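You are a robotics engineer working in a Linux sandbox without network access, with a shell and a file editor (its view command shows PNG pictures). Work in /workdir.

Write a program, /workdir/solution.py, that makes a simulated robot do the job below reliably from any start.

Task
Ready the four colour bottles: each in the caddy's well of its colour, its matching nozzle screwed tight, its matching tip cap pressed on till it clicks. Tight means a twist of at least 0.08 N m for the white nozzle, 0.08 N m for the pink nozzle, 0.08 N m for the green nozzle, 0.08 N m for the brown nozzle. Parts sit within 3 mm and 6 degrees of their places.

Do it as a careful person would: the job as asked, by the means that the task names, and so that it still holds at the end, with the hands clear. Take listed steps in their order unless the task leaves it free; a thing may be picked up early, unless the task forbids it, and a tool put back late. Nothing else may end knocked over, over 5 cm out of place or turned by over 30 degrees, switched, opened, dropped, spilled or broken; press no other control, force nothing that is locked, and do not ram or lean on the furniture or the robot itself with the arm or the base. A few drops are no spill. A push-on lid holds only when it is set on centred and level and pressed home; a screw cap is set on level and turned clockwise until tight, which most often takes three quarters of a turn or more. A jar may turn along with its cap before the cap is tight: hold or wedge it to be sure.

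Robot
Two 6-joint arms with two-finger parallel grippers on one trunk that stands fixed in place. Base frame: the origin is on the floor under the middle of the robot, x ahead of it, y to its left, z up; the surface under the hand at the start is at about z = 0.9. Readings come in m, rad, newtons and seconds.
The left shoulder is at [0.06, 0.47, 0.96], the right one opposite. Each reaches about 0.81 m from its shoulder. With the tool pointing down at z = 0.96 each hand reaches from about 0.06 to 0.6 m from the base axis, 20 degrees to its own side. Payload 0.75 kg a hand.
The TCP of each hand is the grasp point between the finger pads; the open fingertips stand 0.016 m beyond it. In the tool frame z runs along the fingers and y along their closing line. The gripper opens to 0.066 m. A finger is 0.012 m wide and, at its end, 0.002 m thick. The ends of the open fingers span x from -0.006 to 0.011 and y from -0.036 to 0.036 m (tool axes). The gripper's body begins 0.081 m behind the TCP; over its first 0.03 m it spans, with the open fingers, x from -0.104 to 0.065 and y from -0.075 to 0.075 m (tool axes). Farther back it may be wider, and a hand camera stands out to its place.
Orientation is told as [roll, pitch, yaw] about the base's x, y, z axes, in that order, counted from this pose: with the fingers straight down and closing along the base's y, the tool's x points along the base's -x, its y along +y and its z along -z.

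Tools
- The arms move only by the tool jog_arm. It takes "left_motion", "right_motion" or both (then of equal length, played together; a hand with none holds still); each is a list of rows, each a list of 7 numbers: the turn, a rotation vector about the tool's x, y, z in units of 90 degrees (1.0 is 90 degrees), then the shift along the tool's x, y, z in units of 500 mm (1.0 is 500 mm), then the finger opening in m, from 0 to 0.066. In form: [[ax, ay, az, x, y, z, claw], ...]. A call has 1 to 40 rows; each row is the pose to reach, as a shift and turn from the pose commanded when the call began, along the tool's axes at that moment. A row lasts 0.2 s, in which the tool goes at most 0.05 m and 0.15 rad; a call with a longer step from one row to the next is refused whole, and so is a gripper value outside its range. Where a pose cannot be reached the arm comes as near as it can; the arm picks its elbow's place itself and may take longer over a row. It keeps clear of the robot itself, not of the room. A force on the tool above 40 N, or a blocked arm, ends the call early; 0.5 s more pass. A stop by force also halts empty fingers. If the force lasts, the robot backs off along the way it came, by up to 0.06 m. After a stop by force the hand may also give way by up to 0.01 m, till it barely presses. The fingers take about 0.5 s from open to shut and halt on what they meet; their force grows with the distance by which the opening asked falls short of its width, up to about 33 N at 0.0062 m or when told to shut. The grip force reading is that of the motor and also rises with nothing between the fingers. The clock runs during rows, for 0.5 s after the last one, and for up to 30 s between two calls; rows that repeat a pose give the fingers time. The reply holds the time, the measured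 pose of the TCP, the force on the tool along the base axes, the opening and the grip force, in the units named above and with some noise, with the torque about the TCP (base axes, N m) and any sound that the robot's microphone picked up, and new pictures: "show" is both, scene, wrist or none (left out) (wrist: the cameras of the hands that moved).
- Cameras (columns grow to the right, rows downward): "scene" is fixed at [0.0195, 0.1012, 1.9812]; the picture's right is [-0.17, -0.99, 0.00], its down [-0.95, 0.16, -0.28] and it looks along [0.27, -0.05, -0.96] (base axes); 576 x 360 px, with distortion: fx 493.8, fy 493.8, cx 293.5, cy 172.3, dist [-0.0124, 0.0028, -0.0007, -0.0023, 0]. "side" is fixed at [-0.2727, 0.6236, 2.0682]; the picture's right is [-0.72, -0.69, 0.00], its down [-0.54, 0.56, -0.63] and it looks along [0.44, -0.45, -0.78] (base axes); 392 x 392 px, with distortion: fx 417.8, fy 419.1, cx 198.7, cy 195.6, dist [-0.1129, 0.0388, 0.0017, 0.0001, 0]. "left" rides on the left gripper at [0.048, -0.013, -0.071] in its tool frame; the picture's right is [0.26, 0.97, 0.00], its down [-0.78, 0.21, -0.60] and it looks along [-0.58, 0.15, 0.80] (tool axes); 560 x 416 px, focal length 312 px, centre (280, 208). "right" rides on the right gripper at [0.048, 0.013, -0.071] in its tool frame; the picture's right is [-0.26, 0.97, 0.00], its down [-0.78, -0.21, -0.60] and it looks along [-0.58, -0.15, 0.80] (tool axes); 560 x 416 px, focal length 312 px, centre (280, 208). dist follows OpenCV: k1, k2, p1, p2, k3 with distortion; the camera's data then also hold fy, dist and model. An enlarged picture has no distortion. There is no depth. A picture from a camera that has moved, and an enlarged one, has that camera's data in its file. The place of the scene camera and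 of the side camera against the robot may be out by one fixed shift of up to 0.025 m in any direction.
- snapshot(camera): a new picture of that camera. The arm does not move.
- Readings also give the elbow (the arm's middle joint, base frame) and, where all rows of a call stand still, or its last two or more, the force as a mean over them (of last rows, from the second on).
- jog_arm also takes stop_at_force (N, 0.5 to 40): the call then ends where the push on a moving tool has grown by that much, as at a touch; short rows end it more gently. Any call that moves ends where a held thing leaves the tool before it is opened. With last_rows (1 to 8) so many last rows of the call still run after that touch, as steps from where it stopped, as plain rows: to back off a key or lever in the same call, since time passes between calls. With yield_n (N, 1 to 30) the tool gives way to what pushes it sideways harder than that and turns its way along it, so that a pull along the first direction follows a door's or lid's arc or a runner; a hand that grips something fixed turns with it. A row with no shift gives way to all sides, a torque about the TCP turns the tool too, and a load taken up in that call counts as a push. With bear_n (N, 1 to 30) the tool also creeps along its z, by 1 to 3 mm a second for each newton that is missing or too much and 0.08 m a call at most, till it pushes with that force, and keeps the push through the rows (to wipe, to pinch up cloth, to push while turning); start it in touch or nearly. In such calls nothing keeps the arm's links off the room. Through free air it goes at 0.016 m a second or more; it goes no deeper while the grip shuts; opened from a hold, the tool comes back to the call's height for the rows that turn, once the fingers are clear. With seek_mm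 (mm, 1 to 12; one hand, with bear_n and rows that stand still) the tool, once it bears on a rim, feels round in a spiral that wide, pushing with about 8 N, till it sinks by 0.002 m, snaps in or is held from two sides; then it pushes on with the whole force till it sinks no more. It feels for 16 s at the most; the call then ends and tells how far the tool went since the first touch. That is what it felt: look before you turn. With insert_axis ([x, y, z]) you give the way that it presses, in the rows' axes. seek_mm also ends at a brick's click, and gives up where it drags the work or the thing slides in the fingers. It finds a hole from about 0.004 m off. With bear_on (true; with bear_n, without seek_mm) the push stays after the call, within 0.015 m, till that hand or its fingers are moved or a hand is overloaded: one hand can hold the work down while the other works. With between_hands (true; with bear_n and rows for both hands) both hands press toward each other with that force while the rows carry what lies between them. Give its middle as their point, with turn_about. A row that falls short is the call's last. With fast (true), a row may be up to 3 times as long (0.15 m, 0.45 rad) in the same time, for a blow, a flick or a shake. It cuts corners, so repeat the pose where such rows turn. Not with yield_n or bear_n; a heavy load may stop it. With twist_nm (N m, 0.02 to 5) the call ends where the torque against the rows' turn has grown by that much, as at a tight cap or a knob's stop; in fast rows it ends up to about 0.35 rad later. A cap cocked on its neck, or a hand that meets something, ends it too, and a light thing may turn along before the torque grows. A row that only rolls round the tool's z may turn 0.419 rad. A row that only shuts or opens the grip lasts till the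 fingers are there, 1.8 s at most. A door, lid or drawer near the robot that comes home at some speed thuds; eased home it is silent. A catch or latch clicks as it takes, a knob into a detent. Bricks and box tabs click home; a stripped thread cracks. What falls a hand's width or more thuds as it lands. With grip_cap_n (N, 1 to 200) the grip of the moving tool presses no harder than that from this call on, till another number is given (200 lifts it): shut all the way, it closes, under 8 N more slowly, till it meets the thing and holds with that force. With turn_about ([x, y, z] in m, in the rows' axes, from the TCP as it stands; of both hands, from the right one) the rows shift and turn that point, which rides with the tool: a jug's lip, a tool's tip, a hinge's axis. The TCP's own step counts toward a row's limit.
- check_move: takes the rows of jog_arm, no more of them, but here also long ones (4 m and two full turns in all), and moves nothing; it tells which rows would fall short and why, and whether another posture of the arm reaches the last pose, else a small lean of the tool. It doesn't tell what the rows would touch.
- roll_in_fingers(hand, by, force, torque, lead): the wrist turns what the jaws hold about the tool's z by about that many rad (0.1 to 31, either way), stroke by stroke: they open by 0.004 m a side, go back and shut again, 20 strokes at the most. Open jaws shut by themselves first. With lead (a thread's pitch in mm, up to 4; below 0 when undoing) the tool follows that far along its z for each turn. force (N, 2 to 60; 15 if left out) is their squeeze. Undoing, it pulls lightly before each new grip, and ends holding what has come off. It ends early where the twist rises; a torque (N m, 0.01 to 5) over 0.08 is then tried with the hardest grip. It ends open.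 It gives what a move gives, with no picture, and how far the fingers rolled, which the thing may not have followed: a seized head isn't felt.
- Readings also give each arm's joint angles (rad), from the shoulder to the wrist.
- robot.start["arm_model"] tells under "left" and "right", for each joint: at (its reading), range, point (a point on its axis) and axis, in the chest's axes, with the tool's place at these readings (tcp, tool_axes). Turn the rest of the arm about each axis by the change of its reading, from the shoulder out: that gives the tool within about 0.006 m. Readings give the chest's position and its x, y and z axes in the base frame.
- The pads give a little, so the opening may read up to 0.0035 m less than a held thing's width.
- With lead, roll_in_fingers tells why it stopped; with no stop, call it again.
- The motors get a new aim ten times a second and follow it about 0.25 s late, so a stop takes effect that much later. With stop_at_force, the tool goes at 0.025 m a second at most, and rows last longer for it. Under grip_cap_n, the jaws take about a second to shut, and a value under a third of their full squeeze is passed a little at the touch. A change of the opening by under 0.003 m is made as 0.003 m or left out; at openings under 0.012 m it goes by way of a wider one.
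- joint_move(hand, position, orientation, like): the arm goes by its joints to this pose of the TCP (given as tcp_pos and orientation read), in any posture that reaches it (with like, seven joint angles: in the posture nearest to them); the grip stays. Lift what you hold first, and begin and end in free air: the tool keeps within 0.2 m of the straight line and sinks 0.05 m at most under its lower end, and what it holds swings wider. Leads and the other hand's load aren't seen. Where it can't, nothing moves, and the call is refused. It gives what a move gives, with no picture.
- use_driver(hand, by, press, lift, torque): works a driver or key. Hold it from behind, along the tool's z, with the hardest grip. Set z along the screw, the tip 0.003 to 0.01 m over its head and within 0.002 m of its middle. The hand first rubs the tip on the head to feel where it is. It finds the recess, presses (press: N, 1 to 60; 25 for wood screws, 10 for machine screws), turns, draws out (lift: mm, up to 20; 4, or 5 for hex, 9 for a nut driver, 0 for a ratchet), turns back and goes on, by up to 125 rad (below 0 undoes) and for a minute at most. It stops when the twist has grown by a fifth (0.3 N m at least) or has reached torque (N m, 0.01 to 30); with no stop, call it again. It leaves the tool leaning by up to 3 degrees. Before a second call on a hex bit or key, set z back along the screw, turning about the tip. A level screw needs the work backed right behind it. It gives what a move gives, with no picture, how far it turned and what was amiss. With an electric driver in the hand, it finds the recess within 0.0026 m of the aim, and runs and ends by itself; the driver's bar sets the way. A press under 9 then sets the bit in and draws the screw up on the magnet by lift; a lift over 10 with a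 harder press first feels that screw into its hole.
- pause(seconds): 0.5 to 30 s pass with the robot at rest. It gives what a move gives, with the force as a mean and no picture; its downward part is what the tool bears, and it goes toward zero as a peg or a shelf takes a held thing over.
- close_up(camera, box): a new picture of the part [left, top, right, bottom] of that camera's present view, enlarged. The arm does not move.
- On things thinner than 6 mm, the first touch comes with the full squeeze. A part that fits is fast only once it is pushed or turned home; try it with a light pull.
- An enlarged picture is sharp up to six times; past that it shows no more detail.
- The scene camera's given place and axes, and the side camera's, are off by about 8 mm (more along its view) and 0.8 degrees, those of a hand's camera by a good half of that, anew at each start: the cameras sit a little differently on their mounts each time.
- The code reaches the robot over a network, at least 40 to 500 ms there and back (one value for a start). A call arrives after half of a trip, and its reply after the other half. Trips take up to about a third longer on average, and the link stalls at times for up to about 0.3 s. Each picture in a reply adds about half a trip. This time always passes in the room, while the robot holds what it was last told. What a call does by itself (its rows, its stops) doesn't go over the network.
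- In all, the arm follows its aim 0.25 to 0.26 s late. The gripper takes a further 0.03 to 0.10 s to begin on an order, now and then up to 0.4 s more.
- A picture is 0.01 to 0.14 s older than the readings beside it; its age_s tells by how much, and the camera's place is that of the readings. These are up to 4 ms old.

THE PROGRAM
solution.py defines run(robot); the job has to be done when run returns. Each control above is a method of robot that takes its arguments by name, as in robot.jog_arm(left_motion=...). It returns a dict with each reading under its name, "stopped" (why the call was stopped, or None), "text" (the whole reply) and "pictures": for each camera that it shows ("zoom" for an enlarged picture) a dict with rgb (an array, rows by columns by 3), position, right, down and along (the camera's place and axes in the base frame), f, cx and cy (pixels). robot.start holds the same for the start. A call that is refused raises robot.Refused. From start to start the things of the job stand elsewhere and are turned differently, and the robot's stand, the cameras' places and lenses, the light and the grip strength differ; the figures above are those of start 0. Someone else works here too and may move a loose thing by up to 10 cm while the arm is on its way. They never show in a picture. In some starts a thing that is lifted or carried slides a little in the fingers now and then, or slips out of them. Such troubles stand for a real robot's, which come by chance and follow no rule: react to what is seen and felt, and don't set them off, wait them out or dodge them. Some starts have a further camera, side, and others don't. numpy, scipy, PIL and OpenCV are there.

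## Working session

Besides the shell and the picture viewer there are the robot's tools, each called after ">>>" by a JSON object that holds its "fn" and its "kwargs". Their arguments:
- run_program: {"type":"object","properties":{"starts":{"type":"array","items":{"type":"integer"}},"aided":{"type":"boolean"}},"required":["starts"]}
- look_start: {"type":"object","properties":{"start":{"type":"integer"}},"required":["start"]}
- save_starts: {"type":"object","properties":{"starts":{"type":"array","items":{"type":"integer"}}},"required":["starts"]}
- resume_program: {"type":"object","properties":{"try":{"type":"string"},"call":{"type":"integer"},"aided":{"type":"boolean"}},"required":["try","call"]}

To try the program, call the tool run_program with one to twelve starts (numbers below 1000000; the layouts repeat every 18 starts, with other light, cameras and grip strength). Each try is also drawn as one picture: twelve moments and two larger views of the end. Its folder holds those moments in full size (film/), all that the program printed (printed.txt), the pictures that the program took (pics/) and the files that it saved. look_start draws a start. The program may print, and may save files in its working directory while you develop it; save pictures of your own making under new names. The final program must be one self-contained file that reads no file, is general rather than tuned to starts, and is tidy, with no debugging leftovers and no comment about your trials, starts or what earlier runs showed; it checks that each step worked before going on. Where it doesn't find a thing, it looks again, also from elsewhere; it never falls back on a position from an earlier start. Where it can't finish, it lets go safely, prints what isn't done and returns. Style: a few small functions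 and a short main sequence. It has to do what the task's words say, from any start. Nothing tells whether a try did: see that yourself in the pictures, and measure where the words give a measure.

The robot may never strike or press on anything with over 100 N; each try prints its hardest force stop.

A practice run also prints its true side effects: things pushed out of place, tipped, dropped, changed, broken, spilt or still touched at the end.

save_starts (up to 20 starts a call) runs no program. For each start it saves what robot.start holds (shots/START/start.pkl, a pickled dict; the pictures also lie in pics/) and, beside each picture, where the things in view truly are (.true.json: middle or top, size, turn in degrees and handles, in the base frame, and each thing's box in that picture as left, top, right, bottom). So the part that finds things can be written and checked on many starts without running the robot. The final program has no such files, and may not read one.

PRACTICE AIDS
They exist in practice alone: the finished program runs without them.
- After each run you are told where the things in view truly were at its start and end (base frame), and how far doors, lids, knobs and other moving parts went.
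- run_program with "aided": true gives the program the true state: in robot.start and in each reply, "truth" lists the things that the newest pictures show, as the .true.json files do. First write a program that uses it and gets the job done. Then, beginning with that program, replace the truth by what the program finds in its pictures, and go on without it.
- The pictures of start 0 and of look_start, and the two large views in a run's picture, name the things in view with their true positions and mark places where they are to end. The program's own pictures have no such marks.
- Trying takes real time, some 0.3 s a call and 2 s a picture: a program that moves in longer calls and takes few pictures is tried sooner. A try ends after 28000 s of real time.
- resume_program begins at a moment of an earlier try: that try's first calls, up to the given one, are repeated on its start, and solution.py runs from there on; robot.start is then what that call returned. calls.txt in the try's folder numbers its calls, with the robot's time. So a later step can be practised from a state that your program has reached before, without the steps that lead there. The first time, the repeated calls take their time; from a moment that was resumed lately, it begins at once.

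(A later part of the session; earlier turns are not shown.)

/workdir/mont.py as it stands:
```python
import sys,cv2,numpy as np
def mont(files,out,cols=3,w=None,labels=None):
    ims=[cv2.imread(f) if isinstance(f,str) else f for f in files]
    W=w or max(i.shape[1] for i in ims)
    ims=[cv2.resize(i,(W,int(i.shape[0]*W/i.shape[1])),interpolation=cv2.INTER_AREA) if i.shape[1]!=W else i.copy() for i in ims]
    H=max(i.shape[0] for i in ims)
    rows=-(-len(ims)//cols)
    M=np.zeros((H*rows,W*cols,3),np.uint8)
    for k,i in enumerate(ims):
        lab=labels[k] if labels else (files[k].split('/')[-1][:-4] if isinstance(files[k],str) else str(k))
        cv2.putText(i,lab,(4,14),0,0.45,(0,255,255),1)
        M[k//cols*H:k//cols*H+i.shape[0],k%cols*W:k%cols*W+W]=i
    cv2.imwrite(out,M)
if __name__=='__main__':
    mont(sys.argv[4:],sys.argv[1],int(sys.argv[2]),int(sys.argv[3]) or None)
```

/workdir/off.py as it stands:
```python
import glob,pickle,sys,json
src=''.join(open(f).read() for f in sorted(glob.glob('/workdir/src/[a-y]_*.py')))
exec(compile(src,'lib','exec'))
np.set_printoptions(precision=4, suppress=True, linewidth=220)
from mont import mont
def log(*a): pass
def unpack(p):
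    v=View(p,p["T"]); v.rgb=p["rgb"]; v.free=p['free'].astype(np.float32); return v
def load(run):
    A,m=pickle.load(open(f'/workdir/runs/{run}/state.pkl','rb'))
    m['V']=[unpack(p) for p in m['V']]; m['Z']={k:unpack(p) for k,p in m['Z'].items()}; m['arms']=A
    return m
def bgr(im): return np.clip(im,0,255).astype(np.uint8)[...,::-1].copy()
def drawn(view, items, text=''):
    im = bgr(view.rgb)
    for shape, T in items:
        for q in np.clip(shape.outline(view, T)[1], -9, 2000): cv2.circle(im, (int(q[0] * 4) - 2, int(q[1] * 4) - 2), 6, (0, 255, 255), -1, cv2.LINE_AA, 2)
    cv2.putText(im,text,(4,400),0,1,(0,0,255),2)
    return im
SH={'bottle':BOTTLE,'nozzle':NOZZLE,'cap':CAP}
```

```bash
cd /workdir && cat src/g_calib.py; cat dev/head.py dev/m1.py dev/m3.py dev/an31.py
```

```text
# ---------------------------------------------------------------- calibration

def aim(scene, arm, eye, target):
    """Bring a hand's camera, with the fingers open, to look at the target from about this place."""
    inward = unit((arm.shoulder - eye) * [1, 1, 0]) + UP / 3
    for step in np.arange(0, 0.3, 0.02):
        for T in arm.vantages(eye + inward * step, target):
            if scene.gaps(*bulk(arm, arm.reach(T), OPEN)).min() > 0.005:
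                return travel(scene, arm, T, OPEN)
    raise Trouble(f"the {arm.side} hand cannot look at {np.round(target, 2)}")


def measure_mount(scene, arm):
    """Find the camera's true place on the hand from pictures of the fingers at two openings."""
    fits = []
    for shift in (0, 0.08, 0.16):
        travel(scene, arm, shifted(arm.home, (X + UP / 2) * shift))
        shots = []
        for opening in (0.036, OPEN):
            arm.grip(opening, show="wrist")
            shots.append((View(arm.reply["pictures"][arm.side], np.eye(4)), arm.width))
        fits.append(fit_mount(arm.mount, shots[::-1]))
        if fits[-1][1] > 0.85:
            break
    arm.mount = arm.fingers_mount = max(fits, key=lambda fit: fit[1])[0]


def adjust(arms, traces, caddy):
    """Fit the joint offsets, the mounts and the caddy's place to all edges seen.

    Returns the caddy's pose and how far (pixels) each trace still misses.
    """
    def unpack(x):
        return ([a.offsets + x[3 + 17 * k:14 + 17 * k] for k, a in enumerate(arms)],
                [nudged(a.mount, x[14 + 17 * k:20 + 17 * k]) for k, a in enumerate(arms)],
                nudged(caddy, np.r_[0, 0, x[:3], 0]))

    def misses(x):
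        offsets, mounts, place = unpack(x)
        sides = [arms.index(t.view.arm) for t in traces]
        return [t.misses(place, arms[k].corrected(t.view.reading, t.view.joints, offsets[k]) @ mounts[k])
                for t, k in zip(traces, sides)]

    def residuals(x):
        drift = [between(a.fingers_mount, m) * np.repeat([3000, 15000], 3) for a, m in zip(arms, unpack(x)[1])]
        loose = [o * [120, 240, 240, 40, 40, 40, 500, 500, 1000, 1000, 1000] for o in unpack(x)[0]]
        return np.concatenate(misses(x) + drift + loose + [x[:3] * 20])

    x = least_squares(residuals, np.zeros(3 + 17 * len(arms)), x_scale=0.01, max_nfev=6).x
    (offsets, mounts, place), errors = unpack(x), [np.sqrt(np.mean(m ** 2)) for m in misses(x)]
    for arm, o, m in zip(arms, offsets, mounts):
        arm.offsets, arm.mount = o, m
    return place, errors


def find_caddy(scene):
    """Look for the caddy over the whole middle of the table, from one side after the other."""
    for x, y, arm in ((0.3, -0.1, 0), (0.3, 0.1, 1), (0.36, -0.2, 0), (0.36, 0.2, 1), (0.22, -0.02, 0)):
        aim(scene, scene.arms[arm], np.array([x, y, 1.3]), [x + 0.08, y / 3, TABLE])
        view = scene.arms[arm].look()
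        trace, scene.caddy = trace_caddy(view, search_caddy(view, (0.4, y / 3), 0.24, np.arange(0, 360, 6) * DEG))
        if trace:
            return
    raise Trouble("the caddy was not found")


def caddy_traces(scene, arm):
    """Look at the caddy with the wrist in many postures, and give the edges seen each time."""
    for off, tilt, roll, height in ((-10, 10, 0, 0.22), (25, 20, 0, 0.26), (-35, 25, 60, 0.25), (20, 30, 140, 0.22),
                                    (-20, 45, 150, 0.26), (10, 20, -70, 0.28), (-25, 30, -130, 0.26)):
        target = scene.caddy[:3, 3] - 0.03 * arm.sign * Y
        R = leaning(azimuth_of(target - arm.shoulder) + arm.sign * off * DEG, tilt * DEG, arm.sign * roll * DEG)
        ray = R @ arm.mount[:3, :3] @ unit([0, -0.22, 1])
        T = pose(R, target + ray * height / ray[2] - R @ arm.mount[:3, 3])
        poses = [shifted(T, step * unit((arm.shoulder - T[:3, 3]) * [1, 1, 0])) for step in np.arange(0, 0.3, 0.01)]
        for T in [T for T in poses if arm.leeway(arm.reach(T)) > 0.08 and T[0, 3] < target[0]][:1]:
            travel(scene, arm, T)
            view, yaws = arm.look(), azimuth_of(scene.caddy[:3, 0]) + np.arange(-9, 10, 3) * DEG
            trace = trace_caddy(view, search_caddy(view, scene.caddy[:3, 3], 0.07, yaws))[0]
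            if trace:
                yield trace


def calibrate(scene):
    """Work out where the tools and cameras truly are, relative to the caddy."""
    for arm in scene.arms:
        measure_mount(scene, arm)
    for _ in range(3):
        find_caddy(scene)
        traces, errors = [], [np.inf]
        for trace in itertools.chain(*(caddy_traces(scene, arm) for arm in scene.arms)):
            traces.append(trace)
            scene.caddy, errors = adjust(scene.arms, traces, scene.caddy)
        views = [[t.view for t in traces if t.view.arm is arm] for arm in scene.arms]
        if max(errors) < 2.5 and min(map(len, views)) > 3:
            for arm, own in zip(scene.arms, views):
                arm.gains = grey_gains(own)
            return
        for arm in scene.arms:
            arm.offsets, arm.mount = np.zeros(11), arm.fingers_mount
    raise Trouble("the views of the caddy do not agree")


# ---------------------------------------------------------------- finding the parts

SURVEY = dict(right=[(0.25, 0.08, 0.33, -0.02), (0.26, 0.25, 0.35, 0.2), (0.44, 0.2, 0.5, 0.16),
                     (0.5, 0.34, 0.55, 0.32), (0.55, 0.47, 0.58, 0.47), (0.5, 0.62, 0.54, 0.62),
                     (0.3, 0.6, 0.36, 0.58), (0.33, 0.42, 0.38, 0.4)],
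              left=[(0.25, 0.08, 0.33, 0), (0.42, 0.16, 0.48, 0.14), (0.5, 0.36, 0.5, 0.34),
                    (0.25, 0.44, 0.38, 0.38), (0.22, 0.25, 0.38, 0.25)])


def survey(scene, shift=0.0):
    """Take pictures of the whole table; each entry of SURVEY is where a camera stands and where it looks."""
    views = []
    for arm in scene.arms:
        for x, y, to_x, to_y in SURVEY[arm.side]:
            aim(scene, arm, np.array([x - shift, (shift - y) * arm.sign, 1.31]), [to_x, -to_y * arm.sign, TABLE])
            views.append(arm.look())
            views[-1].hide(apply(scene.caddy, CADDY_BOX))
    return views


def look_at(scene, shape, spot, arm=None):
    """Bring a hand's camera, or else the nearest one, close to a spot; returns that arm."""
    arm = arm or scene.by_distance(spot)[0]
    aim(scene, arm, spot + UP * (0.27 + shape.length / 3) + unit((arm.shoulder - spot) * [1, 1, 0]) * 0.12, spot)
    return arm


def inspect(scene, sought, spot):
    """Look closely at a spot; if the part sought, or another of its shape, is there, note its pose."""
    shape, spot = sought.shape, spot * [1, 1, 0] + UP * scene.ground(spot)
    around = spot + UP * shape.length / 2 + np.r_[np.eye(3), -np.eye(3)] * (shape.length / 2 + 0.02)
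    view = sought.expected_in(look_at(scene, shape, spot).zoom(around))
    T, share = fit_askew(shape, view, recognise_resting(shape, view, spot, shape.radius + 0.008))
    part = scene.parts.get((shape, colour_of(shape, view, T)))
    if share > 0.63 and part and part.T is None:
        ray, sunk = shape.middle(T) - view.T[:3, 3], scene.ground(shape.middle(T)) - shape.foot(T)
        part.T = shifted(T, ray / ray[2] * sunk) if abs(sunk) < 0.005 else T


def search(scene, views, part, count=5, on_caddy=False):
    """Inspect the places that look most like a part in these views, until it is found."""
    for view, other in itertools.product(views, scene.known()):
        other.shape.hide(view, other.T)
    near = np.min([norm(GRID - arm.shoulder * [1, 1, 0], axis=-1) for arm in scene.arms], 0) < 0.68
    where = ((scene.from_caddy(GRID) == 0, scene.caddy[2, 3]) if on_caddy
             else (near & (GRID[..., 0] > scene.front - 0.07), TABLE))
    for spot in itertools.islice(likely_spots(views, part.shape, part.colour, scene.boards, *where), count):
        if part.T is None:
            inspect(scene, part, spot)


def search_around_caddy(scene, part):
    """Look for a part that may have fallen on the caddy, or down beside it."""
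    views = []
    for x, y in ((-0.07, -0.04), (0.07, -0.04), (0.07, 0.05), (-0.07, 0.05)):
        spot = apply(scene.caddy, [x, y, 0])
        aim(scene, scene.by_distance(spot)[0], spot + UP * 0.33, spot)
        views.append(scene.by_distance(spot)[0].look())
    search(scene, views, part, on_caddy=True)
    for view in views:
        view.hide(apply(scene.caddy, CADDY_BOX))
    search(scene, views, part)


def take_stock(scene):
    """Map the boards, find the parts, and mark whatever else stands about as to be kept clear of."""
    views = survey(scene)
    scene.boards = map_boards(views)
    for shape, colour in itertools.product((BOTTLE, NOZZLE, CAP), COLOURS[::-1]):
        search(scene, views, scene.parts[shape, colour])
    for view, part in itertools.product(views, scene.known()):
        part.shape.hide(view, part.T)
    from_caddy = scene.from_caddy(GRID)
    clutter = map_clutter(views, (cv2.dilate(scene.boards, disc(0.02)) > 0) | (from_caddy < 0.015)
                          | (GRID[..., 0] < scene.front + 0.05))
    outside, inside = (cv2.distanceTransform(mask, cv2.DIST_L2, 5) * CELL for mask in (1 - clutter, clutter))
    scene.clutter = outside - inside, TABLE + np.clip(1.5 * (from_caddy - 0.02), 0, 0.28)


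def find(scene, part):
    """Make sure that a part's pose is known, looking again if it was lost."""
    if part.T is None and part.last_seen is not None:
        inspect(scene, part, part.last_seen)
        if part.T is None:
            search(scene, [scene.by_distance(part.last_seen)[0].look()], part, 2)
        if part.T is None and scene.from_caddy(part.last_seen) < 0.1:
            search_around_caddy(scene, part)
    for shift in (0, 0.05):
        if part.T is None:
            search(scene, survey(scene, shift), part)
    if part.T is None:
        raise Trouble(f"the {part} was not found")


def follow_caddy(scene):
    """Look at the caddy again; if it has been moved, note its new place and that its bottles are to be checked."""
    view = look_at(scene, BOTTLE, scene.caddy[:3, 3]).look()
    for part in scene.known():
        part.shape.hide(view, part.T)
    trace, rough = trace_caddy(view, search_caddy(view, scene.caddy[:3, 3], 0.13, np.arange(0, 360, 4) * DEG))
    if trace:
        caddy = nudged(rough, np.r_[0, 0, solve(lambda x: trace.misses(nudged(rough, np.r_[0, 0, x, 0])), 3, 5), 0])
        if max(norm(apply(caddy, well) - apply(scene.caddy, well)) for well in WELLS.values()) > 0.002:
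            scene.caddy = caddy
            for part in scene.parts.values():
                part.done = False


def observe(scene, arm, part, slack=RESTING):
    """Correct a part's pose from an enlarged picture; False if it is not seen where it should be."""
    view = part.expected_in(scene.mask(arm.zoom(apply(part.T, part.shape.points)), part))
    fit = fit_near(part.shape, view, part.T, slack)
    T, share = fit if part.seated else fit_askew(part.shape, view, fit)
    if share > 0.6:
        part.T = T
    return share > 0.6


def check_hold(arm):
    """See how the held part sits in the fingers."""
    part, axes = arm.held, arm.tool[:3, :3]
    part.T = arm.tool @ arm.hold.H
    if not arm.gripping:
        raise Trouble(f"the {part} slipped out of the fingers")
    view = part.expected_in(arm.zoom(apply(part.T, part.shape.points)))
    fit = fit_near(part.shape, view, part.T, GRIPPED, axes)
    if fit[1] < 0.9:
        pivot = pose(axes, part.middle if part.shape is CAP else arm.tool[:3, 3] + axes[:, 2] * 0.01)
        poses = [pivot @ pose(turn(Y * a)) @ inv(pivot) @ part.T for a in np.arange(-60, 61, 6) * DEG]
        other = recognise(part.shape, view, poses, 0.012, GRIPPED, axes, axes.T[::2])
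        fit = other if other[1] > fit[1] + 0.05 else fit
    if fit[1] > 0.55:
        part.T, arm.hold.H = fit[0], inv(arm.tool) @ fit[0]


import builtins, pickle, time, os, sys, traceback, functools
np.set_printoptions(precision=3, suppress=True, linewidth=220)
D = dict(n=0, calls=0, t=0., truth={}, depth=0, scene=None, draw=True)
def log(*a):
    with open('log.txt', 'a') as f: builtins.print('%4d %5.0f' % (D['calls'], D['t']), '  ' * D['depth'], *a, file=f)
def extra(r):
    return ' | '.join(l for l in r['text'].split('\n') if not l.startswith(('left_', 'right_', 'chest', 't:', 'left joints', 'right joints', 'left joint', 'right joint')))
class Spy:
    def __init__(s, robot):
        s.robot, s.start, s.Refused = robot, dict(robot.start), robot.Refused; s.note(robot.start); D['extra'] = 0
        if 'left' not in robot.start.get('pictures', {}) or 'right' not in robot.start['pictures']:
            s.start['pictures'] = {side: robot.snapshot(camera=side)['pictures'][side] for side in ('left', 'right')}; D['extra'] = 2
    def note(s, r):
        D['t'] = r.get('t', D['t'])
        for t in r.get('truth', []):
            n = t['name'].replace('squeeze ', ''); o = D['truth'].get(n); D['truth'][n] = t
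            held = D['scene'] and any(str(a.held) == n for a in D['scene'].arms)
            if o and not held and n != D.get('cur') and norm(np.subtract(o['centre'], t['centre'])) > .006: log('## MOVED', n, o['centre'], '->', t['centre'], 'tilt', t.get('tilt'))
    def __getattr__(s, name):
        def call(**k):
            r = getattr(s.robot, name)(**k); D['calls'] += 1; s.note(r)
            if r['stopped'] or 'heard' in r['text']: log('!!', name, r['stopped'], extra(r)[:250])
            return r
        return call
def mm(v): return np.round(np.asarray(v) * 1e3, 1)
def tru(part):
    t = D['truth'].get(str(part))
    return '' if t is None or part.T is None else 'est-truth %s z%.4f tilt %s/%.0f' % (mm(part.middle - t['centre']), t['centre'][2], t['tilt'], angle(part.T[:3, 2], UP) / DEG)
def draw(view, items, name):
    im = np.clip(view.image, 0, 255).astype(np.uint8)[..., ::-1].copy()
    im[view.free < 1] = im[view.free < 1] // 4 * 3 + np.array([60, 0, 0], np.uint8)
    for shape, T in items:
        for q in np.clip(shape.outline(view, T)[1], -9, 2000): cv2.circle(im, (int(q[0] * 4) - 2, int(q[1] * 4) - 2), 4, (0, 255, 255), -1, cv2.LINE_AA, 2)
    cv2.imwrite('d%04d_%s.jpg' % (D['calls'], name), im[::-1, ::-1])
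def pack(v): return dict(rgb=np.clip(v.image, 0, 255).astype(np.uint8), f=v.f, cx=v.centre[0], cy=v.centre[1], T=v.T, free=v.free.astype(np.uint8))
def wrap(name, before=None, after=None):
    f = globals()[name]
    def g(*a, **k):
        c = before(*a, **k) if before else None
        D['depth'] += 1
        try: r = f(*a, **k)
        finally: D['depth'] -= 1
        if after: after(r, c, *a, **k)
        return r
    globals()[name] = g
def _fit(r, c, shape, view, T, *a, **k): D['fit'] = (shape, view, T, r, a)
def _rec(r, c, shape, view, poses, *a, **k):
    if len(a) > 1 and r[1] > c[3][1] + .05: D['fit'] = c[:3] + (r, c[4]); log('(searched)')
def _ask(r, c, shape, view, fit):
    D['fit'] = c[:3] + (r, c[4])
    if r is not fit: log('(askew %.2f)' % fit[1])
def fitlog(tag, part=None):
    shape, view, T, (T2, q), a = D['fit']; draw(view, [(shape, T2)], tag.replace(' ', '_'))
    pickle.dump((shape.name, pack(view), T, T2, q, a), open('f%04d.pkl' % D['calls'], 'wb'))
    log(tag, 'share %.2f' % q, 'moved', mm(shape.middle(T2) - shape.middle(T)), '%.1fdeg' % (angle(T[:3, 2], T2[:3, 2]) / DEG), tru(part) if part else '')
def st(arm, tag):
    log(tag, arm.side, 'p', mm(arm.tool[:3, 3]), 'F', np.array(arm.reply[arm.side + '_wrist_force']), 'M', np.array(arm.reply[arm.side + '_ft_torque']), 'w %.1f' % (arm.width * 1e3))
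wrap('fit_near', after=_fit); wrap('recognise', lambda *a, **k: D.get('fit'), _rec); wrap('fit_askew', lambda *a: D['fit'], _ask)
wrap('recognise_resting', after=lambda r, c, shape, view, spot, span: D.update(fit=(shape, view, shape.resting(spot, 0, 0), r, ())))
wrap('inspect', after=lambda r, c, sc, p, spot: fitlog('inspect %s %s' % (p.shape.name, colour_of(p.shape, D['fit'][1], D['fit'][3][0])), sc.parts.get((p.shape, colour_of(p.shape, D['fit'][1], D['fit'][3][0])))))
wrap('observe', after=lambda r, c, sc, arm, part, *a: fitlog('observe %s' % part, part))
wrap('check_hold', after=lambda r, c, arm: fitlog('hold %s' % arm.held, arm.held))
wrap('adjust', after=lambda r, c, *a: D.update(cal=np.round(r[1], 1)))
wrap('fit_mount', after=lambda r, c, *a: log('mount %.2f' % r[1]))
wrap('calibrate', after=lambda r, c, sc: log('calibrated', D['cal'], sc.caddy[:3, 3], D['truth'].get('colour caddy', {}).get('centre'), [a.gains for a in sc.arms]))
wrap('trace_caddy', after=lambda r, c, *a: D.update(tr=r[0]))
wrap('follow_caddy', lambda sc: sc.caddy, lambda r, c, sc: log('caddy', D['tr'] and (len(D['tr'].points), D['tr'].shown, mm(solve(lambda x: D['tr'].misses(nudged(c, np.r_[0, 0, x, 0])), 3, 5))), 'FOLLOWED %s' % mm(between(c, sc.caddy)) if sc.caddy is not c else ''))
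wrap('plan', after=lambda r, c, sc, part: log('plan', part, r[0].side, 'lean %.0f' % (r[1].lean / DEG), 'roll', int(r[1].H[1, 1] < 0) , None if r[2] is None else r[2][:3, 2:].T.ravel()))
wrap('lower', after=lambda r, c, arm, *a: st(arm, 'lowered %.1f off %s' % (r * 1e3, mm(between(arm.goal, arm.tool)[3:]))))
wrap('close_in', after=lambda r, c, arm, tool: st(arm, 'closed in %s' % mm(between(tool, arm.tool)[3:])))
wrap('longest_stroke', after=lambda r, c, *a: log('stroke', r[0].side, 'lean %.0f' % (r[1].lean / DEG), round((r[2][0] - r[2][-1]) / DEG)))
wrap('stroke', after=lambda r, c, arm, part, tools, push: st(arm, 'stroke %s/%d %s' % (r[0], len(tools) - 1, r[1])))
wrap('press', after=lambda r, c, arm, *a: st(arm, 'pressed %s' % r))
_follow = Arm.follow
def follow(self, path, push=np.zeros(3), **o):
    _follow(self, path, push, **o)
    if norm(push) and (len(path) > 2 or not push[0] and not push[1]): st(self, 'push %s off %s %s' % (push.round(0), mm(between(path[-1], self.tool)[3:]), (between(path[-1], self.tool)[:3] / DEG).round(1)))
Arm.follow = follow
_settle, _send = Arm.settle, Arm.send
def settle(self, goal, *a, **k):
    D['trail'] = []; D['goal'] = goal
    try: _settle(self, goal, *a, **k)
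    finally: trail, D['goal'] = D['trail'], None
    with open('settle.txt', 'a') as f: builtins.print(D['calls'], self.side, *['%.1f,%.1f,%.1f' % tuple(t) for t in trail], '| trim', mm(self.trim), file=f)
def send(self, aims, **o):
    _send(self, aims, **o)
    if D.get('goal') is not None: D['trail'].append(mm(between(D['goal'], self.tool)[3:]))
Arm.settle, Arm.send = settle, send
def save(scene, name):
    pickle.dump((scene.caddy, scene.boards, scene.clutter, None, {str(p): {k: v for k, v in p.__dict__.items() if k not in ('shape', 'seat')} for p in scene.parts.values()},
                 [{k: v for k, v in a.__dict__.items() if k in ('mount', 'listed_mount', 'offsets', 'biases', 'aim', 'opening', 'lead', 'fingers_mount', 'goal', 'trim', 'gains')} for a in scene.arms], D['calls']), open(name, 'wb'))
def restore(scene, name):
    scene.caddy, scene.boards, scene.clutter, _, P, A, D['calls'] = pickle.load(open(name, 'rb'))
    D['calls'] += D['extra']
    for p in scene.parts.values(): p.__dict__.update(P[str(p)])
    for a, d in zip(scene.arms, A): a.__dict__.update(d); a.read(a.robot.start)
def mark(scene, tag=''):
    save(scene, 's%04d.pkl' % D['calls']); log('== saved', tag)
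def print(*a):
    log('PRINT', *a)
    if sys.exc_info()[1] is not None and not isinstance(sys.exc_info()[1], Trouble): log(traceback.format_exc())
_attempt = attempt
def attempt(scene, step, *things, **k):
    D['scene'], D['cur'] = scene, things and str(things[0])
    ok = _attempt(scene, step, *things, **k)
    if things: things[0].done = ok
    mark(scene, '%s %s %s' % (step.__name__, D['cur'] or '', ok)); return ok
_run = run
def run(robot):
    try:
        try: _run(Spy(robot))
        except Exception: log(traceback.format_exc()); sys.stdout.write('CRASH at %d\n' % D['calls'])
        sc = D['scene']
        cv2.imwrite('clutter.png', np.dstack([sc.boards * 255, (sc.clutter[0] <= 0) * (sc.clutter[1] - .8) * 600, sc.boards * 0]).astype(np.uint8)[::-1, ::-1])
        sys.stdout.write('undone: %s\n' % [str(p) for p in sc.parts.values() if not p.done])
    except Exception as e: sys.stdout.write('DEV %r\n' % e)
import glob
PLANS = {0: {'brown bottle': 'mid', 'green nozzle': 'hover', 'pink tip cap': 'hover'},
         8: {'green bottle': 'tilt', 'brown nozzle': 'mid', 'white tip cap': 'hover', 'pink bottle': 'hover'},
         9: {'brown bottle': 'caddy', 'white nozzle': 'hover', 'green tip cap': 'strip'},
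         17: {'white bottle': 'tilt', 'pink nozzle': 'strip', 'brown tip cap': 'strip', 'white tip cap': 'strip'},
         4: {'pink bottle': 'mid', 'green bottle': 'caddy', 'brown nozzle': 'hover', 'green tip cap': 'mid'},
         13: {'brown bottle': 'tilt', 'white bottle': 'mid', 'white nozzle': 'mid', 'brown tip cap': 'hover'}}
_set_in = set_in
def set_in(scene, arm):
    part = arm.held; how = D['plan'].pop(str(part), None)
    if how == 'caddy':
        scene.caddy = nudged(scene.caddy, np.array([0, 0, .15, -.04, .05, 0])); log('INJECT caddy belief')
    elif how:
        goal = scene.place_of(part)
        if how == 'hover': hover(scene, arm, goal, part.shape.sunk + .018)
        elif how == 'strip':
            spot = apply(scene.caddy, WELLS[part.colour] * [1, 0, 0] + np.array([.034 * (1 if part.colour != 'brown' else -1), -.03, 0]))
            try: hover(scene, arm, part.shape.resting(spot, 0, 0), .012)
            except Trouble:
                tool = best_way(scene, arm, part, goal, arm.hold)[1]; travel(scene, arm, shifted(tool, UP * .03)); arm.glide(shifted(tool, (spot - goal[:3, 3]) * [1, 1, 0] + UP * .01))
        else:
            spot = min(free_spots(scene, part), key=lambda p: norm(p - part.middle))
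            T = shifted(arm.tool, (spot - part.middle) * [1, 1, 0] + UP * .07)
            if how == 'tilt': T = nudged(T, np.r_[Y * .45, 0, 0, 0])
            travel(scene, arm, T)
        log('INJECT drop', part, how); arm.grip(OPEN); arm.send([arm.aim] * 5); arm.grip(0)
        raise Stopped('the held thing left the tool')
    _set_in(scene, arm)
_run2 = run
def run(robot):
    D['plan'] = {}
    for n, p in PLANS.items():
        if norm(np.subtract(pickle.load(open('/workdir/shots/%d/start.pkl' % n, 'rb'))['right_tcp_pos'], robot.start['right_tcp_pos'])) < .001: D['plan'] = dict(p)
    log('PLAN', D['plan']); _run2(robot)
import sys; sys.path.insert(0,'/workdir/dev')
from an23 import *
def snaps(run):
    calls=[int(l.split()[0]) for l in open(f'runs/{run}/calls.txt') if 'snapshot' in l]
    files=sorted([f for f in glob.glob(f'runs/{run}/pics/*.png') if 'zoom' not in f and '000' not in os.path.basename(f)[:3]],key=lambda f:int(os.path.basename(f).split('_')[0]))
    return dict(zip(calls,files[len(files)-len(calls):]))
def view_of(sc,f,box=True):
    arm=sc.arms['left' in f]; p=pic(f); arm.joints=inverse(arm.shoulder,arm.tool_of(p)); arm.width=.066; v=arm.view(p)
    if box: v.hide(apply(sc.caddy,CADDY_BOX))
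    return v
def views(sc,run,a,n,box=True):
    S=snaps(run); V=[view_of(sc,S[c],box) for c in sorted(S) if c>=a][:n] if 0 else [view_of(sc,S[c],box) for c in [c for c in sorted(S) if c>=a][:n]]
    for v in V:
        for o in sc.known(): o.shape.hide(v,o.T)
    return V
CASES=[('053_start13',112,54,841,618,13,NOZZLE,(.332,.194)),('053_start13',112,54,841,664,13,NOZZLE,(.332,.194)),('053_start13',112,54,841,576,1,NOZZLE,(.332,.194)),('053_start13',112,54,841,588,4,NOZZLE,(.332,.194)),
       ('053_start8',114,52,889,801,13,CAP,(.523,-.014)),('053_start8',114,52,889,846,13,CAP,(.523,-.014)),('053_start8',114,52,889,758,1,CAP,(.523,-.014)),('053_start8',114,52,889,770,4,CAP,(.523,-.014))]
if __name__=='__main__':
  ims=[]
  for run,n0,a0,n1,a1,k,shape,true in CASES[::4]+CASES[3::4]:
    s0=scene_at(run,n0); old=views(s0,run,a0,13); sc=scene_at(run,n1); new=views(sc,run,a1,k)
    h=TABLE+min(shape.radius,.016)
    b=overlay(new,edginess,h,shape.radius/2); a=overlay(old,edginess,h,shape.radius/2+.004,.7)
    im=np.dstack([np.clip(a/.03,0,1),np.clip((b-a)/.015,0,1),np.clip(b/.03,0,1)])*255; im=im.astype(np.uint8).copy()
    i,j=cells([*true,0]); cv2.circle(im,(int(j),int(i)),18,(255,255,255),1); ims.append(im[::-1,::-1])
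  cv2.imwrite('v/m.png',np.vstack([np.hstack(ims[:2]),np.hstack(ims[2:])]))
```

```bash
cd /workdir && grep -h '!!' runs/0[45]*/log.txt | grep -v "torque grew\|heard: snap" | sed 's/^ *[0-9]* *[0-9]* *//' | cut -c1-170 | sed 's/[0-9.]\+/N/g' | sort | uniq -c | sort -rn | head -20; cat ev.sh; cat dev/sub.py
```

```text
      8 !! jog_arm None heard: thud
      2 !! jog_arm stopped in row N (right hand): the held thing left the tool; the commanded pose is now the measured one heard: thud | stopped in row N (right hand): the held
      2 !! jog_arm stopped in row N (left hand): the held thing left the tool; the commanded pose is now the measured one stopped in row N (left hand): the held thing left the to
      2 !! jog_arm None heard: thud | stops so far: N, the hardest at N N
      1 !! jog_arm stopped in row N (right hand): the force on the tool passed its limit at N N (the readings are from after the stop); the commanded pose is now the measured on
      1 !! jog_arm stopped in row N (right hand): the force on the tool passed its limit at N N (the readings are from after the stop); the commanded pose is now the measured o
      1 !! jog_arm None heard: thud, thud
#!/bin/bash
# ev.sh run [from] [to] [width]: events of a log
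grep -v "torque grew\|heard: snap" runs/$1/log.txt | awk -v a=${2:-0} -v b=${3:-99999} '$1>=a && $1<=b && (/PRINT|!!|##|INJECT|caddy|saved| plan |Trace|Error/) && !/stroke/' | sed 's/; the commanded pose.*//; s/  */ /g' | cut -c1-${4:-130}
def sub(p,pairs):
    p='/workdir/'+p; s=open(p).read()
    for a,b in pairs:
        if isinstance(a,tuple): a=s[s.index(a[0]):s.index(a[1])]
        assert a in s,(p,a); s=s.replace(a,b)
    open(p,'w').write(s)
```

```bash
cd /workdir && ./ev.sh 053_start4 2>/dev/null | head -70
```

```text
 0 0 PLAN {'pink bottle': 'mid', 'green bottle': 'caddy', 'brown nozzle': 'hover', 'green tip cap': 'mid'}
 48 121 == saved g True
 118 278 == saved take_stock True
 121 288 caddy (262, 278, array([0.2, 0.3, 0. ])) 
 121 288 plan brown bottle left lean 30 roll 0 None
 143 333 == saved ready_bottle brown bottle True
 145 337 caddy (234, 253, array([ 0.1, 0.1, -0. ])) 
 145 337 plan green bottle left lean 15 roll 0 None
 154 356 INJECT caddy belief
 209 441 PRINT the green bottle does not go into its place
 224 469 caddy (223, 236, array([-78.4, 41. , -54.1])) FOLLOWED [ 0. 0. -150.9 40.1 -49.9 0. ]
 226 475 plan green bottle left lean 15 roll 0 None
 245 510 == saved ready_bottle green bottle True
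 247 513 caddy (223, 240, array([ 0.8, 0. , -0.2])) 
 247 513 plan pink bottle left lean 0 roll 1 None
 257 534 INJECT drop pink bottle mid
 258 536 !! jog_arm None heard: thud
 260 539 PRINT the held thing left the tool
 266 547 caddy (205, 216, array([1.8, 0.1, 0. ])) 
 270 554 PRINT the left hand cannot look at [0.23 0.41 0.9 ]
 273 561 caddy (202, 216, array([ 1.2, -0.1, 0. ])) 
 277 569 PRINT the left hand cannot look at [0.23 0.41 0.9 ]
 277 569 == saved ready_bottle pink bottle False
 280 576 caddy (200, 214, array([1. , 0.1, 0.2])) 
 280 576 plan white bottle left lean 0 roll 1 None
 301 619 == saved ready_bottle white bottle True
 303 624 caddy (193, 208, array([1.8, 0. , 0.5])) 
 305 628 == saved ready_bottle brown bottle True
 307 631 caddy (191, 208, array([2. , 0.1, 0.2])) 
 311 640 PRINT the left hand cannot look at [0.24 0.41 0.9 ]
 314 648 caddy (179, 189, array([ 1.8, -0.1, 0.4])) 
 353 729 PRINT the left hand cannot look at [0.24 0.41 0.9 ]
 355 732 caddy (197, 212, array([1.3, 0. , 0.3])) 
 359 740 PRINT the left hand cannot look at [0.24 0.41 0.9 ]
 359 740 == saved ready_bottle pink bottle False
 362 748 caddy (177, 187, array([1. , 0.1, 0.6])) 
 368 761 plan pink bottle left lean 45 roll 0 None
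 374 775 PRINT the fingers missed the pink bottle
 380 785 caddy (194, 203, array([ 0.6, 0. , -0.1])) 
 380 785 PRINT the left hand cannot look at [0.23 0.42 0.9 ]
 382 788 caddy (192, 203, array([ 0.7, -0. , -0. ])) 
 382 788 PRINT the left hand cannot look at [0.23 0.42 0.9 ]
 382 788 == saved ready_bottle pink bottle False
 382 788 plan brown nozzle right lean 30 roll 0 None
 387 806 PRINT the brown nozzle is no longer where it was
 393 816 plan brown nozzle right lean 30 roll 0 None
 405 842 INJECT drop brown nozzle hover
 408 847 PRINT the held thing left the tool
 410 849 ## MOVED brown bottle [0.359, 0.016, 0.972] -> [0.357, 0.016, 0.999] tilt 0
 412 855 ## MOVED colour caddy [0.37, 0.117, 0.921] -> [0.303, -0.031, 1.045] tilt 97
 412 855 ## MOVED white bottle [0.394, 0.217, 0.971] -> [0.356, -0.067, 1.137] tilt 102
 412 855 ## MOVED pink bottle [0.202, 0.429, 0.917] -> [1.086, 0.525, 0.023] tilt 90
 412 855 ## MOVED green bottle [0.371, 0.083, 0.971] -> [0.344, -0.056, 1.001] tilt 102
 412 855 ## MOVED brown bottle [0.357, 0.016, 0.999] -> [0.336, -0.101, 0.933] tilt 82
 412 855 ## MOVED white nozzle [0.395, -0.21, 0.93] -> [0.397, -0.218, 0.93] tilt 0
 412 855 ## MOVED white tip cap [0.315, -0.16, 0.917] -> [0.317, -0.168, 0.917] tilt 0
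 412 855 ## MOVED green tip cap [0.377, -0.271, 0.914] -> [0.378, -0.279, 0.915] tilt 90
 412 855 ## MOVED brown tip cap [0.31, -0.192, 0.914] -> [0.314, -0.21, 0.914] tilt 90
 412 855 ## MOVED nozzle board [0.355, -0.185, 0.907] -> [0.357, -0.193, 0.907] tilt 0
 412 855 !! jog_arm None heard: thud, thud
 413 856 ## MOVED white bottle [0.356, -0.067, 1.137] -> [0.37, -0.079, 1.127] tilt 108
 413 856 ## MOVED pink bottle [1.086, 0.525, 0.023] -> [1.25, 0.594, 0.023] tilt 90
 413 856 ## MOVED green bottle [0.344, -0.056, 1.001] -> [0.348, -0.06, 0.991] tilt 111
 413 856 PRINT the brown nozzle slipped out of the fingers
 414 857 ## MOVED pink bottle [1.25, 0.594, 0.023] -> [1.368, 0.643, 0.023] tilt 90
 414 857 ## MOVED green bottle [0.348, -0.06, 0.991] -> [0.398, -0.004, 0.923] tilt 90
 415 858 ## MOVED white bottle [0.373, -0.08, 1.124] -> [0.385, -0.074, 1.087] tilt 141
 415 858 ## MOVED pink bottle [1.368, 0.643, 0.023] -> [1.397, 0.655, 0.023] tilt 90
 415 858 ## MOVED green bottle [0.398, -0.004, 0.923] -> [0.413, 0.017, 0.923] tilt 90
 415 858 ## MOVED brown bottle [0.336, -0.102, 0.933] -> [0.341, -0.1, 0.93] tilt 90
```

```bash
cd /workdir && grep -h "" /dev/null; for r in runs/053_start*; do grep -H "inspect" $r/log.txt | awk '$1+0>=0' | sed 's/runs\///; s/\/log.txt:/ /; s/  */ /g' | awk '$2>125' | grep -v "share 0.[0-4]" | cut -c1-170; done | head -60; cat dev/an23.py | head -30; cat dev/an18.py | head -30
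```

```text
053_start0 151 348 inspect bottle brown share 0.57 moved [-17.7 2. -38.4] 89.7deg 
053_start0 153 350 inspect bottle brown share 0.77 moved [ 3.7 -2.6 -36.6] 89.6deg est-truth [ 7.7 -1.6 -0.1] z0.9230 tilt 90/90
053_start0 406 912 inspect nozzle green share 0.91 moved [-1.7 6. 4.3] 91.2deg est-truth [ 2.3 -4. 3.7] z0.9310 tilt 90/91
053_start0 823 1779 inspect tip cap pink share 0.95 moved [ 0.1 2.5 -4.4] 90.0deg est-truth [ 4.6 -3.9 -0.5] z0.9070 tilt 90/90
053_start13 138 315 inspect bottle brown share 0.57 moved [ 17.3 1.7 -36.1] 89.7deg 
053_start13 141 317 inspect bottle brown share 0.55 moved [ 8. -0.1 -36. ] 89.6deg 
053_start13 143 320 inspect bottle brown share 0.86 moved [-34.4 3.8 -28.4] 90.3deg est-truth [-3.3 7.7 -0.4] z0.9310 tilt 90/90
053_start13 197 430 inspect bottle green share 0.95 moved [ 0.2 -0.5 0.4] 0.1deg est-truth [-4.3 6.2 0.5] z0.9670 tilt 0/0
053_start13 267 561 inspect bottle white share 0.65 moved [-18.1 1.2 -35.6] 90.0deg est-truth [18.4 4.9 -0.5] z0.9310 tilt 90/90
053_start13 281 593 inspect bottle white share 0.87 moved [-22.9 1.9 -36. ] 89.6deg est-truth [-3.1 6.1 -0.1] z0.9310 tilt 90/90
053_start13 1677 3930 inspect tip cap brown share 0.94 moved [-6.7 -0.9 -2.6] 89.9deg est-truth [ 6.4 7.2 -0.5] z0.9150 tilt 90/90
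053_start13 1765 4107 inspect tip cap brown share 0.52 moved [ 6.2 11.8 -2.1] 89.8deg 
053_start13 1789 4179 inspect tip cap brown share 0.52 moved [ -7.3 -12.1 -2.1] 89.8deg 
053_start13 1791 4182 inspect tip cap brown share 0.51 moved [-2.1 0.9 -2. ] 89.8deg 
053_start13 1793 4184 inspect tip cap brown share 0.52 moved [-1. -0.1 -2.4] 89.8deg 
053_start13 1802 4203 inspect tip cap brown share 0.91 moved [-2.6 0.6 -3.3] 90.1deg est-truth [ 0.3 7.7 -0.5] z0.9070 tilt 90/90
053_start17 215 469 inspect bottle white share 0.75 moved [ 31.2 -0.4 -35.5] 89.7deg est-truth [-19.4 -2.3 -0.2] z0.9310 tilt 90/90
053_start17 231 504 inspect bottle white share 0.93 moved [ 23.1 0.2 -35.7] 90.1deg est-truth [ 3.4 -2.6 -0.4] z0.9310 tilt 90/90
053_start17 437 914 inspect nozzle pink share 0.77 moved [-0.3 2.3 -1.1] 89.6deg est-truth [-0.1 -2.7 -1.7] z0.9230 tilt 90/90
053_start17 470 985 inspect nozzle pink share 0.88 moved [-1.8 -2.8 -5.4] 113.4deg est-truth [-1.8 -4.8 6. ] z0.9190 tilt 114/113
053_start17 562 1169 inspect nozzle white share 0.95 moved [-1.3 -0.1 1.8] 0.2deg est-truth [-1.6 -3.8 0.5] z0.9300 tilt 0/0
053_start17 720 1506 inspect tip cap brown share 0.54 moved [ 6.6 12. -3.6] 90.0deg 
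053_start17 847 1786 inspect tip cap brown share 0.51 moved [ 5.9 -13.6 -3.3] 90.0deg 
053_start17 864 1841 inspect tip cap brown share 0.53 moved [ 4.5 11.5 -3.8] 90.0deg 
053_start17 1029 2185 inspect tip cap white share 1.00 moved [0.1 0.5 0. ] 0.2deg est-truth [ 2.6 -2.8 -0.5] z0.9520 tilt 0/0
053_start17 1110 2354 inspect tip cap brown share 0.57 moved [ 6.8 11.9 -3.7] 90.0deg 
053_start17 1249 2660 inspect tip cap brown share 0.55 moved [ 6.6 11.7 -3.3] 90.0deg 
053_start17 1254 2676 inspect tip cap white share 0.55 moved [-7.5 2.8 -4.5] 90.0deg est-truth [ 2.1 -3. 0.6] z1.0620 tilt 0/0
053_start17 1376 2942 inspect tip cap brown share 0.51 moved [-11.1 -13.7 -3.8] 90.0deg 
053_start17 1394 2998 inspect tip cap brown share 0.54 moved [ 5.4 11.6 -3.9] 90.0deg 
053_start17 1665 3599 inspect tip cap pink share 0.50 moved [-12. -13. -2.6] 90.0deg est-truth [ 1. -3.5 1.6] z1.0620 tilt 0/0
053_start17 1675 3624 inspect tip cap brown share 0.51 moved [ 5.1 10.3 -3.2] 90.0deg 
053_start17 1682 3640 inspect tip cap None share 0.50 moved [ 6.7 4.3 -4. ] 90.0deg 
053_start17 1816 3933 inspect tip cap brown share 0.53 moved [ 4.1 11.9 -3.8] 90.0deg 
053_start17 1820 3948 inspect tip cap white share 0.58 moved [ -8.2 -11.3 -3.9] 90.1deg est-truth [ 2.1 -3. 0.6] z1.0620 tilt 0/0
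053_start4 226 475 inspect bottle green share 0.95 moved [0.1 0.4 0.5] 0.4deg est-truth [10.2 -1.6 0.6] z0.9670 tilt 0/0
053_start4 320 661 inspect bottle pink share 0.54 moved [-16.6 6.1 -36.4] 89.9deg 
053_start4 368 761 inspect bottle pink share 0.70 moved [-15.4 5.4 -37.5] 76.3deg est-truth [ 29.6 -13.6 4. ] z0.9180 tilt 106/76
053_start4 393 816 inspect nozzle brown share 0.97 moved [-0.8 -2.9 0.9] 0.4deg est-truth [10.5 -2.7 0.5] z0.9300 tilt 0/0
053_start4 419 866 inspect nozzle brown share 0.79 moved [-14.6 21.3 -4.9] 89.9deg est-truth [12.2 0.5 -8. ] z0.9310 tilt 89/90
053_start4 606 1223 inspect nozzle green share 0.86 moved [ 8.9 2.7 -10.7] 113.9deg est-truth [10. -1. -0.1] z0.9110 tilt 114/114
053_start4 649 1319 inspect nozzle green share 0.90 moved [-11.8 -3. -11. ] 114.3deg est-truth [10.2 -2.1 0.1] z0.9110 tilt 114/114
053_start4 659 1358 inspect nozzle white share 1.00 moved [ 0.6 -7.9 2.5] 0.1deg est-truth [ 9.7 -1.3 0.4] z0.9300 tilt 0/0
053_start4 749 1558 inspect nozzle white share 0.93 moved [ 9.7 3.2 -8.5] 114.3deg est-truth [ 9.7 -1.6 0. ] z0.9110 tilt 114/114
053_start4 752 1570 inspect nozzle brown share 0.86 moved [ 0.1 3.5 -15.9] 112.8deg est-truth [ 9.8 -2. -0.1] z0.9190 tilt 113/113
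053_start4 983 2085 inspect nozzle green share 0.88 moved [ 0.1 -1.2 -12.9] 113.5deg est-truth [10.1 -2.8 -0.2] z0.9110 tilt 114/114
053_start4 989 2101 inspect nozzle green share 0.88 moved [ 0.3 0.5 -12.7] 113.5deg est-truth [10.1 -1.9 -0.2] z0.9110 tilt 114/114
053_start4 995 2119 inspect nozzle green share 0.86 moved [ 0.5 -0.8 -12.7] 113.6deg est-truth [10.4 -2.3 -0.2] z0.9110 tilt 114/114
053_start4 1293 2790 inspect nozzle green share 0.86 moved [ -0.2 -0.4 -11.5] 114.0deg est-truth [10.2 -2.7 -0.1] z0.9110 tilt 114/114
053_start4 1299 2807 inspect nozzle green share 0.85 moved [ 0.2 0.2 -12.7] 113.5deg est-truth [10.2 -2.1 -0.2] z0.9110 tilt 114/113
053_start4 1305 2824 inspect nozzle green share 0.89 moved [ 0.3 -0.6 -13. ] 113.5deg est-truth [10.2 -2.1 -0.2] z0.9110 tilt 114/114
053_start8 174 404 inspect bottle green share 0.74 moved [ 28.3 -0.5 -34.8] 90.1deg est-truth [-16.9 -4. -0.5] z0.9310 tilt 90/90
053_start8 193 447 inspect bottle green share 0.96 moved [ 23.3 -0.1 -34.9] 89.9deg est-truth [ 5.8 -4.6 -0.4] z0.9310 tilt 90/90
053_start8 297 666 inspect nozzle brown share 0.96 moved [-0.4 -0.3 0.1] 0.3deg est-truth [-0.1 -5.6 0.5] z0.9300 tilt 0/0
053_start9 206 493 inspect bottle brown share 0.86 moved [-2.5 -0. 0.4] 0.3deg est-truth [2.6 5.9 0.6] z0.9670 tilt 0/0
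053_start9 1571 4071 inspect tip cap green share 0.95 moved [-0.3 -1.6 -1.6] 89.9deg est-truth [ 9.2 4.7 -0.5] z0.9150 tilt 90/90
import sys; sys.path.insert(0,'/workdir/dev')
from an18 import *
import os
def pic(f):
    p=json.load(open(f[:-4]+'.json')); p['rgb']=cv2.imread(f)[...,::-1].astype(np.float32); return p
def recal(run):
    n=int(sorted(glob.glob(f'runs/{run}/s0*.pkl'))[0][-8:-4]); sc=scene_at(run,n)
    shots=[l.split()[0] for l in open(f'runs/{run}/calls.txt') if 'snapshot' in l and int(l.split()[0])<=n]
    files=[f for f in sorted(glob.glob(f'runs/{run}/pics/*.png')) if 7<int(os.path.basename(f)[:3])][:len(shots)]
    traces=[]
    for f in files:
        arm=sc.arms['left' in f]; p=pic(f); arm.joints=inverse(arm.shoulder,arm.tool_of(p)); arm.width=.066; arm.gains=1.
        v=arm.view(p); v.file=f; v.p=p; t=trace_caddy(v,sc.caddy)[0]
        if t: traces.append(t)
    return sc,traces[1:] if len(traces)==len(files) else traces
if __name__=='__main__':
    sc,tr=recal(sys.argv[1])
    keep=[(a.offsets,a.mount) for a in sc.arms]
    def fit(ts):
        for a,(o,m) in zip(sc.arms,keep): a.offsets,a.mount=o,m
        c=sc.caddy
        for _ in range(2): c,e=adjust(sc.arms,ts,c)
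        return c,np.round(e,1)
    print([(t.view.file[-13:-4],len(t.points),t.shown,t.view.p['age_s']) for t in tr]); print(fit(tr)[1])
    for k in range(7,len(tr)):
        c,e=fit(tr[:k]+tr[k+1:]); print(k,e,np.degrees(sc.arms[1].offsets[:8]).round(1))
    c,e=fit(tr)
    for t in tr:
        a=t.view.arm; cam=a.corrected(t.view.reading,t.view.joints,a.offsets)@a.mount
        x=least_squares(lambda x:t.misses(c,nudged(cam,x)),np.zeros(6),x_scale=.01).x
import sys,warnings; sys.path.insert(0,'/workdir'); warnings.simplefilter('ignore')
from off import *
class Rb: Refused=KeyError; start=pickle.load(open('shots/8/start.pkl','rb'))
def scene_at(run,n):
    sc=Scene(Rb); sc.caddy,sc.boards,sc.clutter,_,P,A,_=pickle.load(open(f'runs/{run}/s{n:04d}.pkl','rb'))
    for p in sc.parts.values(): p.__dict__.update(P[str(p)])
    for a,d in zip(sc.arms,A): a.__dict__.update(d)
    return sc
def picture(sc,pts=()):
    im=np.dstack([sc.boards*255,(sc.clutter[0]==0)*(sc.clutter[1]-.8)*500,sc.boards*0]).astype(np.uint8)
    for P,c in pts:
        for i,j in np.array(cells(P)).T.reshape(-1,2): cv2.circle(im,(int(j),int(i)),1,c,-1)
    return im[::-1,::-1].copy()
if __name__=='__main__':
    sc=scene_at('035_start8',708); p=sc.parts[CAP,'green']; arm,h,rest=plan(sc,p); c,G=best_way(sc,arm,p,p.T,h); print(c,G)
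    P,w=bulk(arm,arm.reach(G),h.opening)
    ring=np.array([heading(a)*.03 for a in np.arange(0,6.3,.1)])+[.604,-.582,0]
    a=picture(sc,[(P[P[:,2]<1.1],(0,0,255)),(ring,(255,255,255))])
    sc=scene_at('035_start8',674); p=sc.parts[CAP,'brown']; arm,h,rest=plan(sc,p); c,G=best_way(sc,arm,p,p.T,h); print(c,G)
    P,w=bulk(arm,arm.reach(backed(G)),h.opening)
    b=picture(sc,[(P[P[:,2]<1.],(0,0,255)),(apply(sc.parts[CAP,'white'].T,CAP.points),(255,255,255))])
    cv2.imwrite('v/a.png',np.vstack([a,b]))
```

```bash
cd /workdir && ./ev.sh 053_start17 640 1400 | head -60; ./ev.sh 053_start4 590 1010 | grep -v "caddy (" | head -50
```

```text
 646 1346 == saved ready_nozzle white nozzle True
 646 1346 plan brown tip cap right lean 15 roll 0 None
 658 1374 !! jog_arm stopped in row 10 (right hand): the held thing left the tool
 661 1383 INJECT drop brown tip cap strip
 664 1388 PRINT the held thing left the tool
 804 1686 PRINT the brown tip cap was not found
 948 2017 PRINT the brown tip cap was not found
 948 2017 == saved ready_cap brown tip cap False
 948 2017 plan green tip cap right lean 90 roll 0 None
 976 2068 == saved ready_cap green tip cap True
 976 2068 plan pink tip cap right lean 90 roll 1 None
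1001 2119 == saved ready_cap pink tip cap True
1001 2119 plan white tip cap right lean 90 roll 0 None
1016 2157 INJECT drop white tip cap strip
1019 2162 PRINT the held thing left the tool
1029 2185 plan white tip cap left lean 30 roll 1 None
1055 2228 == saved ready_cap white tip cap True
1194 2534 PRINT the brown tip cap was not found
1333 2842 PRINT the brown tip cap was not found
 595 1195 PRINT the green nozzle does not sit in its place
 606 1223 plan green nozzle right lean 90 roll 1 None
 629 1268 ## MOVED colour caddy [0.132, 0.1, 0.892] -> [0.119, 0.088, 0.89] tilt 20
 641 1302 PRINT the green nozzle does not sit in its place
 649 1319 plan green nozzle left lean 60 roll 1 None
 652 1329 PRINT the green nozzle is no longer where it was
 652 1329 == saved ready_nozzle green nozzle False
 652 1329 plan white nozzle right lean 0 roll 0 [ 0. 0. 1. 0.32 -0.12 0.908]
 657 1354 PRINT the white nozzle is no longer where it was
 659 1358 plan white nozzle right lean 0 roll 1 [ 0. 0. 1. 0.32 -0.12 0.908]
 678 1395 plan white nozzle left lean 30 roll 1 None
 701 1444 !! jog_arm None heard: thud
 710 1465 PRINT the white nozzle does not sit in its place
 749 1558 PRINT there is no way to move the white nozzle
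 749 1558 == saved ready_nozzle white nozzle False
 752 1570 plan brown nozzle right lean 75 roll 0 None
 760 1587 ## MOVED brown bottle [0.435, -0.116, 0.947] -> [0.435, -0.118, 0.969] tilt 112
 762 1593 ## MOVED brown bottle [0.435, -0.117, 0.97] -> [0.336, -0.06, 0.984] tilt 48
 763 1596 ## MOVED brown bottle [0.336, -0.06, 0.984] -> [0.358, 0.008, 0.998] tilt 3
 765 1598 ## MOVED brown bottle [0.358, 0.008, 0.998] -> [0.358, 0.003, 0.991] tilt 5
 767 1601 ## MOVED brown bottle [0.358, 0.003, 0.991] -> [0.356, 0.005, 0.983] tilt 5
 768 1602 ## MOVED brown bottle [0.356, 0.005, 0.983] -> [0.356, 0.005, 0.972] tilt 5
 770 1605 ## MOVED brown bottle [0.356, 0.005, 0.969] -> [0.355, 0.0, 0.96] tilt 0
 782 1634 PRINT the brown nozzle does not sit in its place
 881 1856 PRINT the brown nozzle was not found
 979 2074 PRINT the brown nozzle was not found
 979 2074 == saved ready_nozzle brown nozzle False
 983 2085 plan green nozzle left lean 60 roll 1 None
 986 2094 PRINT the green nozzle is no longer where it was
 989 2101 plan green nozzle left lean 60 roll 1 None
 992 2111 PRINT the green nozzle is no longer where it was
 995 2119 plan green nozzle left lean 60 roll 1 None
 998 2128 PRINT the green nozzle is no longer where it was
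 998 2128 == saved ready_nozzle green nozzle False
 998 2128 PRINT there is no way to move the white nozzle
 998 2128 PRINT there is no way to move the white nozzle
 998 2128 PRINT there is no way to move the white nozzle
 998 2128 == saved ready_nozzle white nozzle False
```

```bash
cd /workdir && ls runs/053_start17/d0720* runs/053_start17/d0847* runs/053_start13/d1765* runs/053_start13/d0267* runs/053_start17/d0215* runs/053_start8/d0174* runs/053_start4/d0368* runs/053_start0/d0153*; python3 mont.py v/m.png 4 420 runs/053_start17/d0720* runs/053_start17/d0847* runs/053_start13/d1765* runs/053_start13/d0267* runs/053_start17/d0215* runs/053_start8/d0174* runs/053_start4/d0368* runs/053_start0/d0153*
```

```text
runs/053_start0/d0153_inspect_bottle_brown.jpg
runs/053_start13/d0267_inspect_bottle_white.jpg
runs/053_start13/d1765_inspect_tip_cap_brown.jpg
runs/053_start17/d0215_inspect_bottle_white.jpg
runs/053_start17/d0720_inspect_tip_cap_brown.jpg
runs/053_start17/d0847_inspect_tip_cap_brown.jpg
runs/053_start4/d0368_inspect_bottle_pink.jpg
runs/053_start8/d0174_inspect_bottle_green.jpg
```

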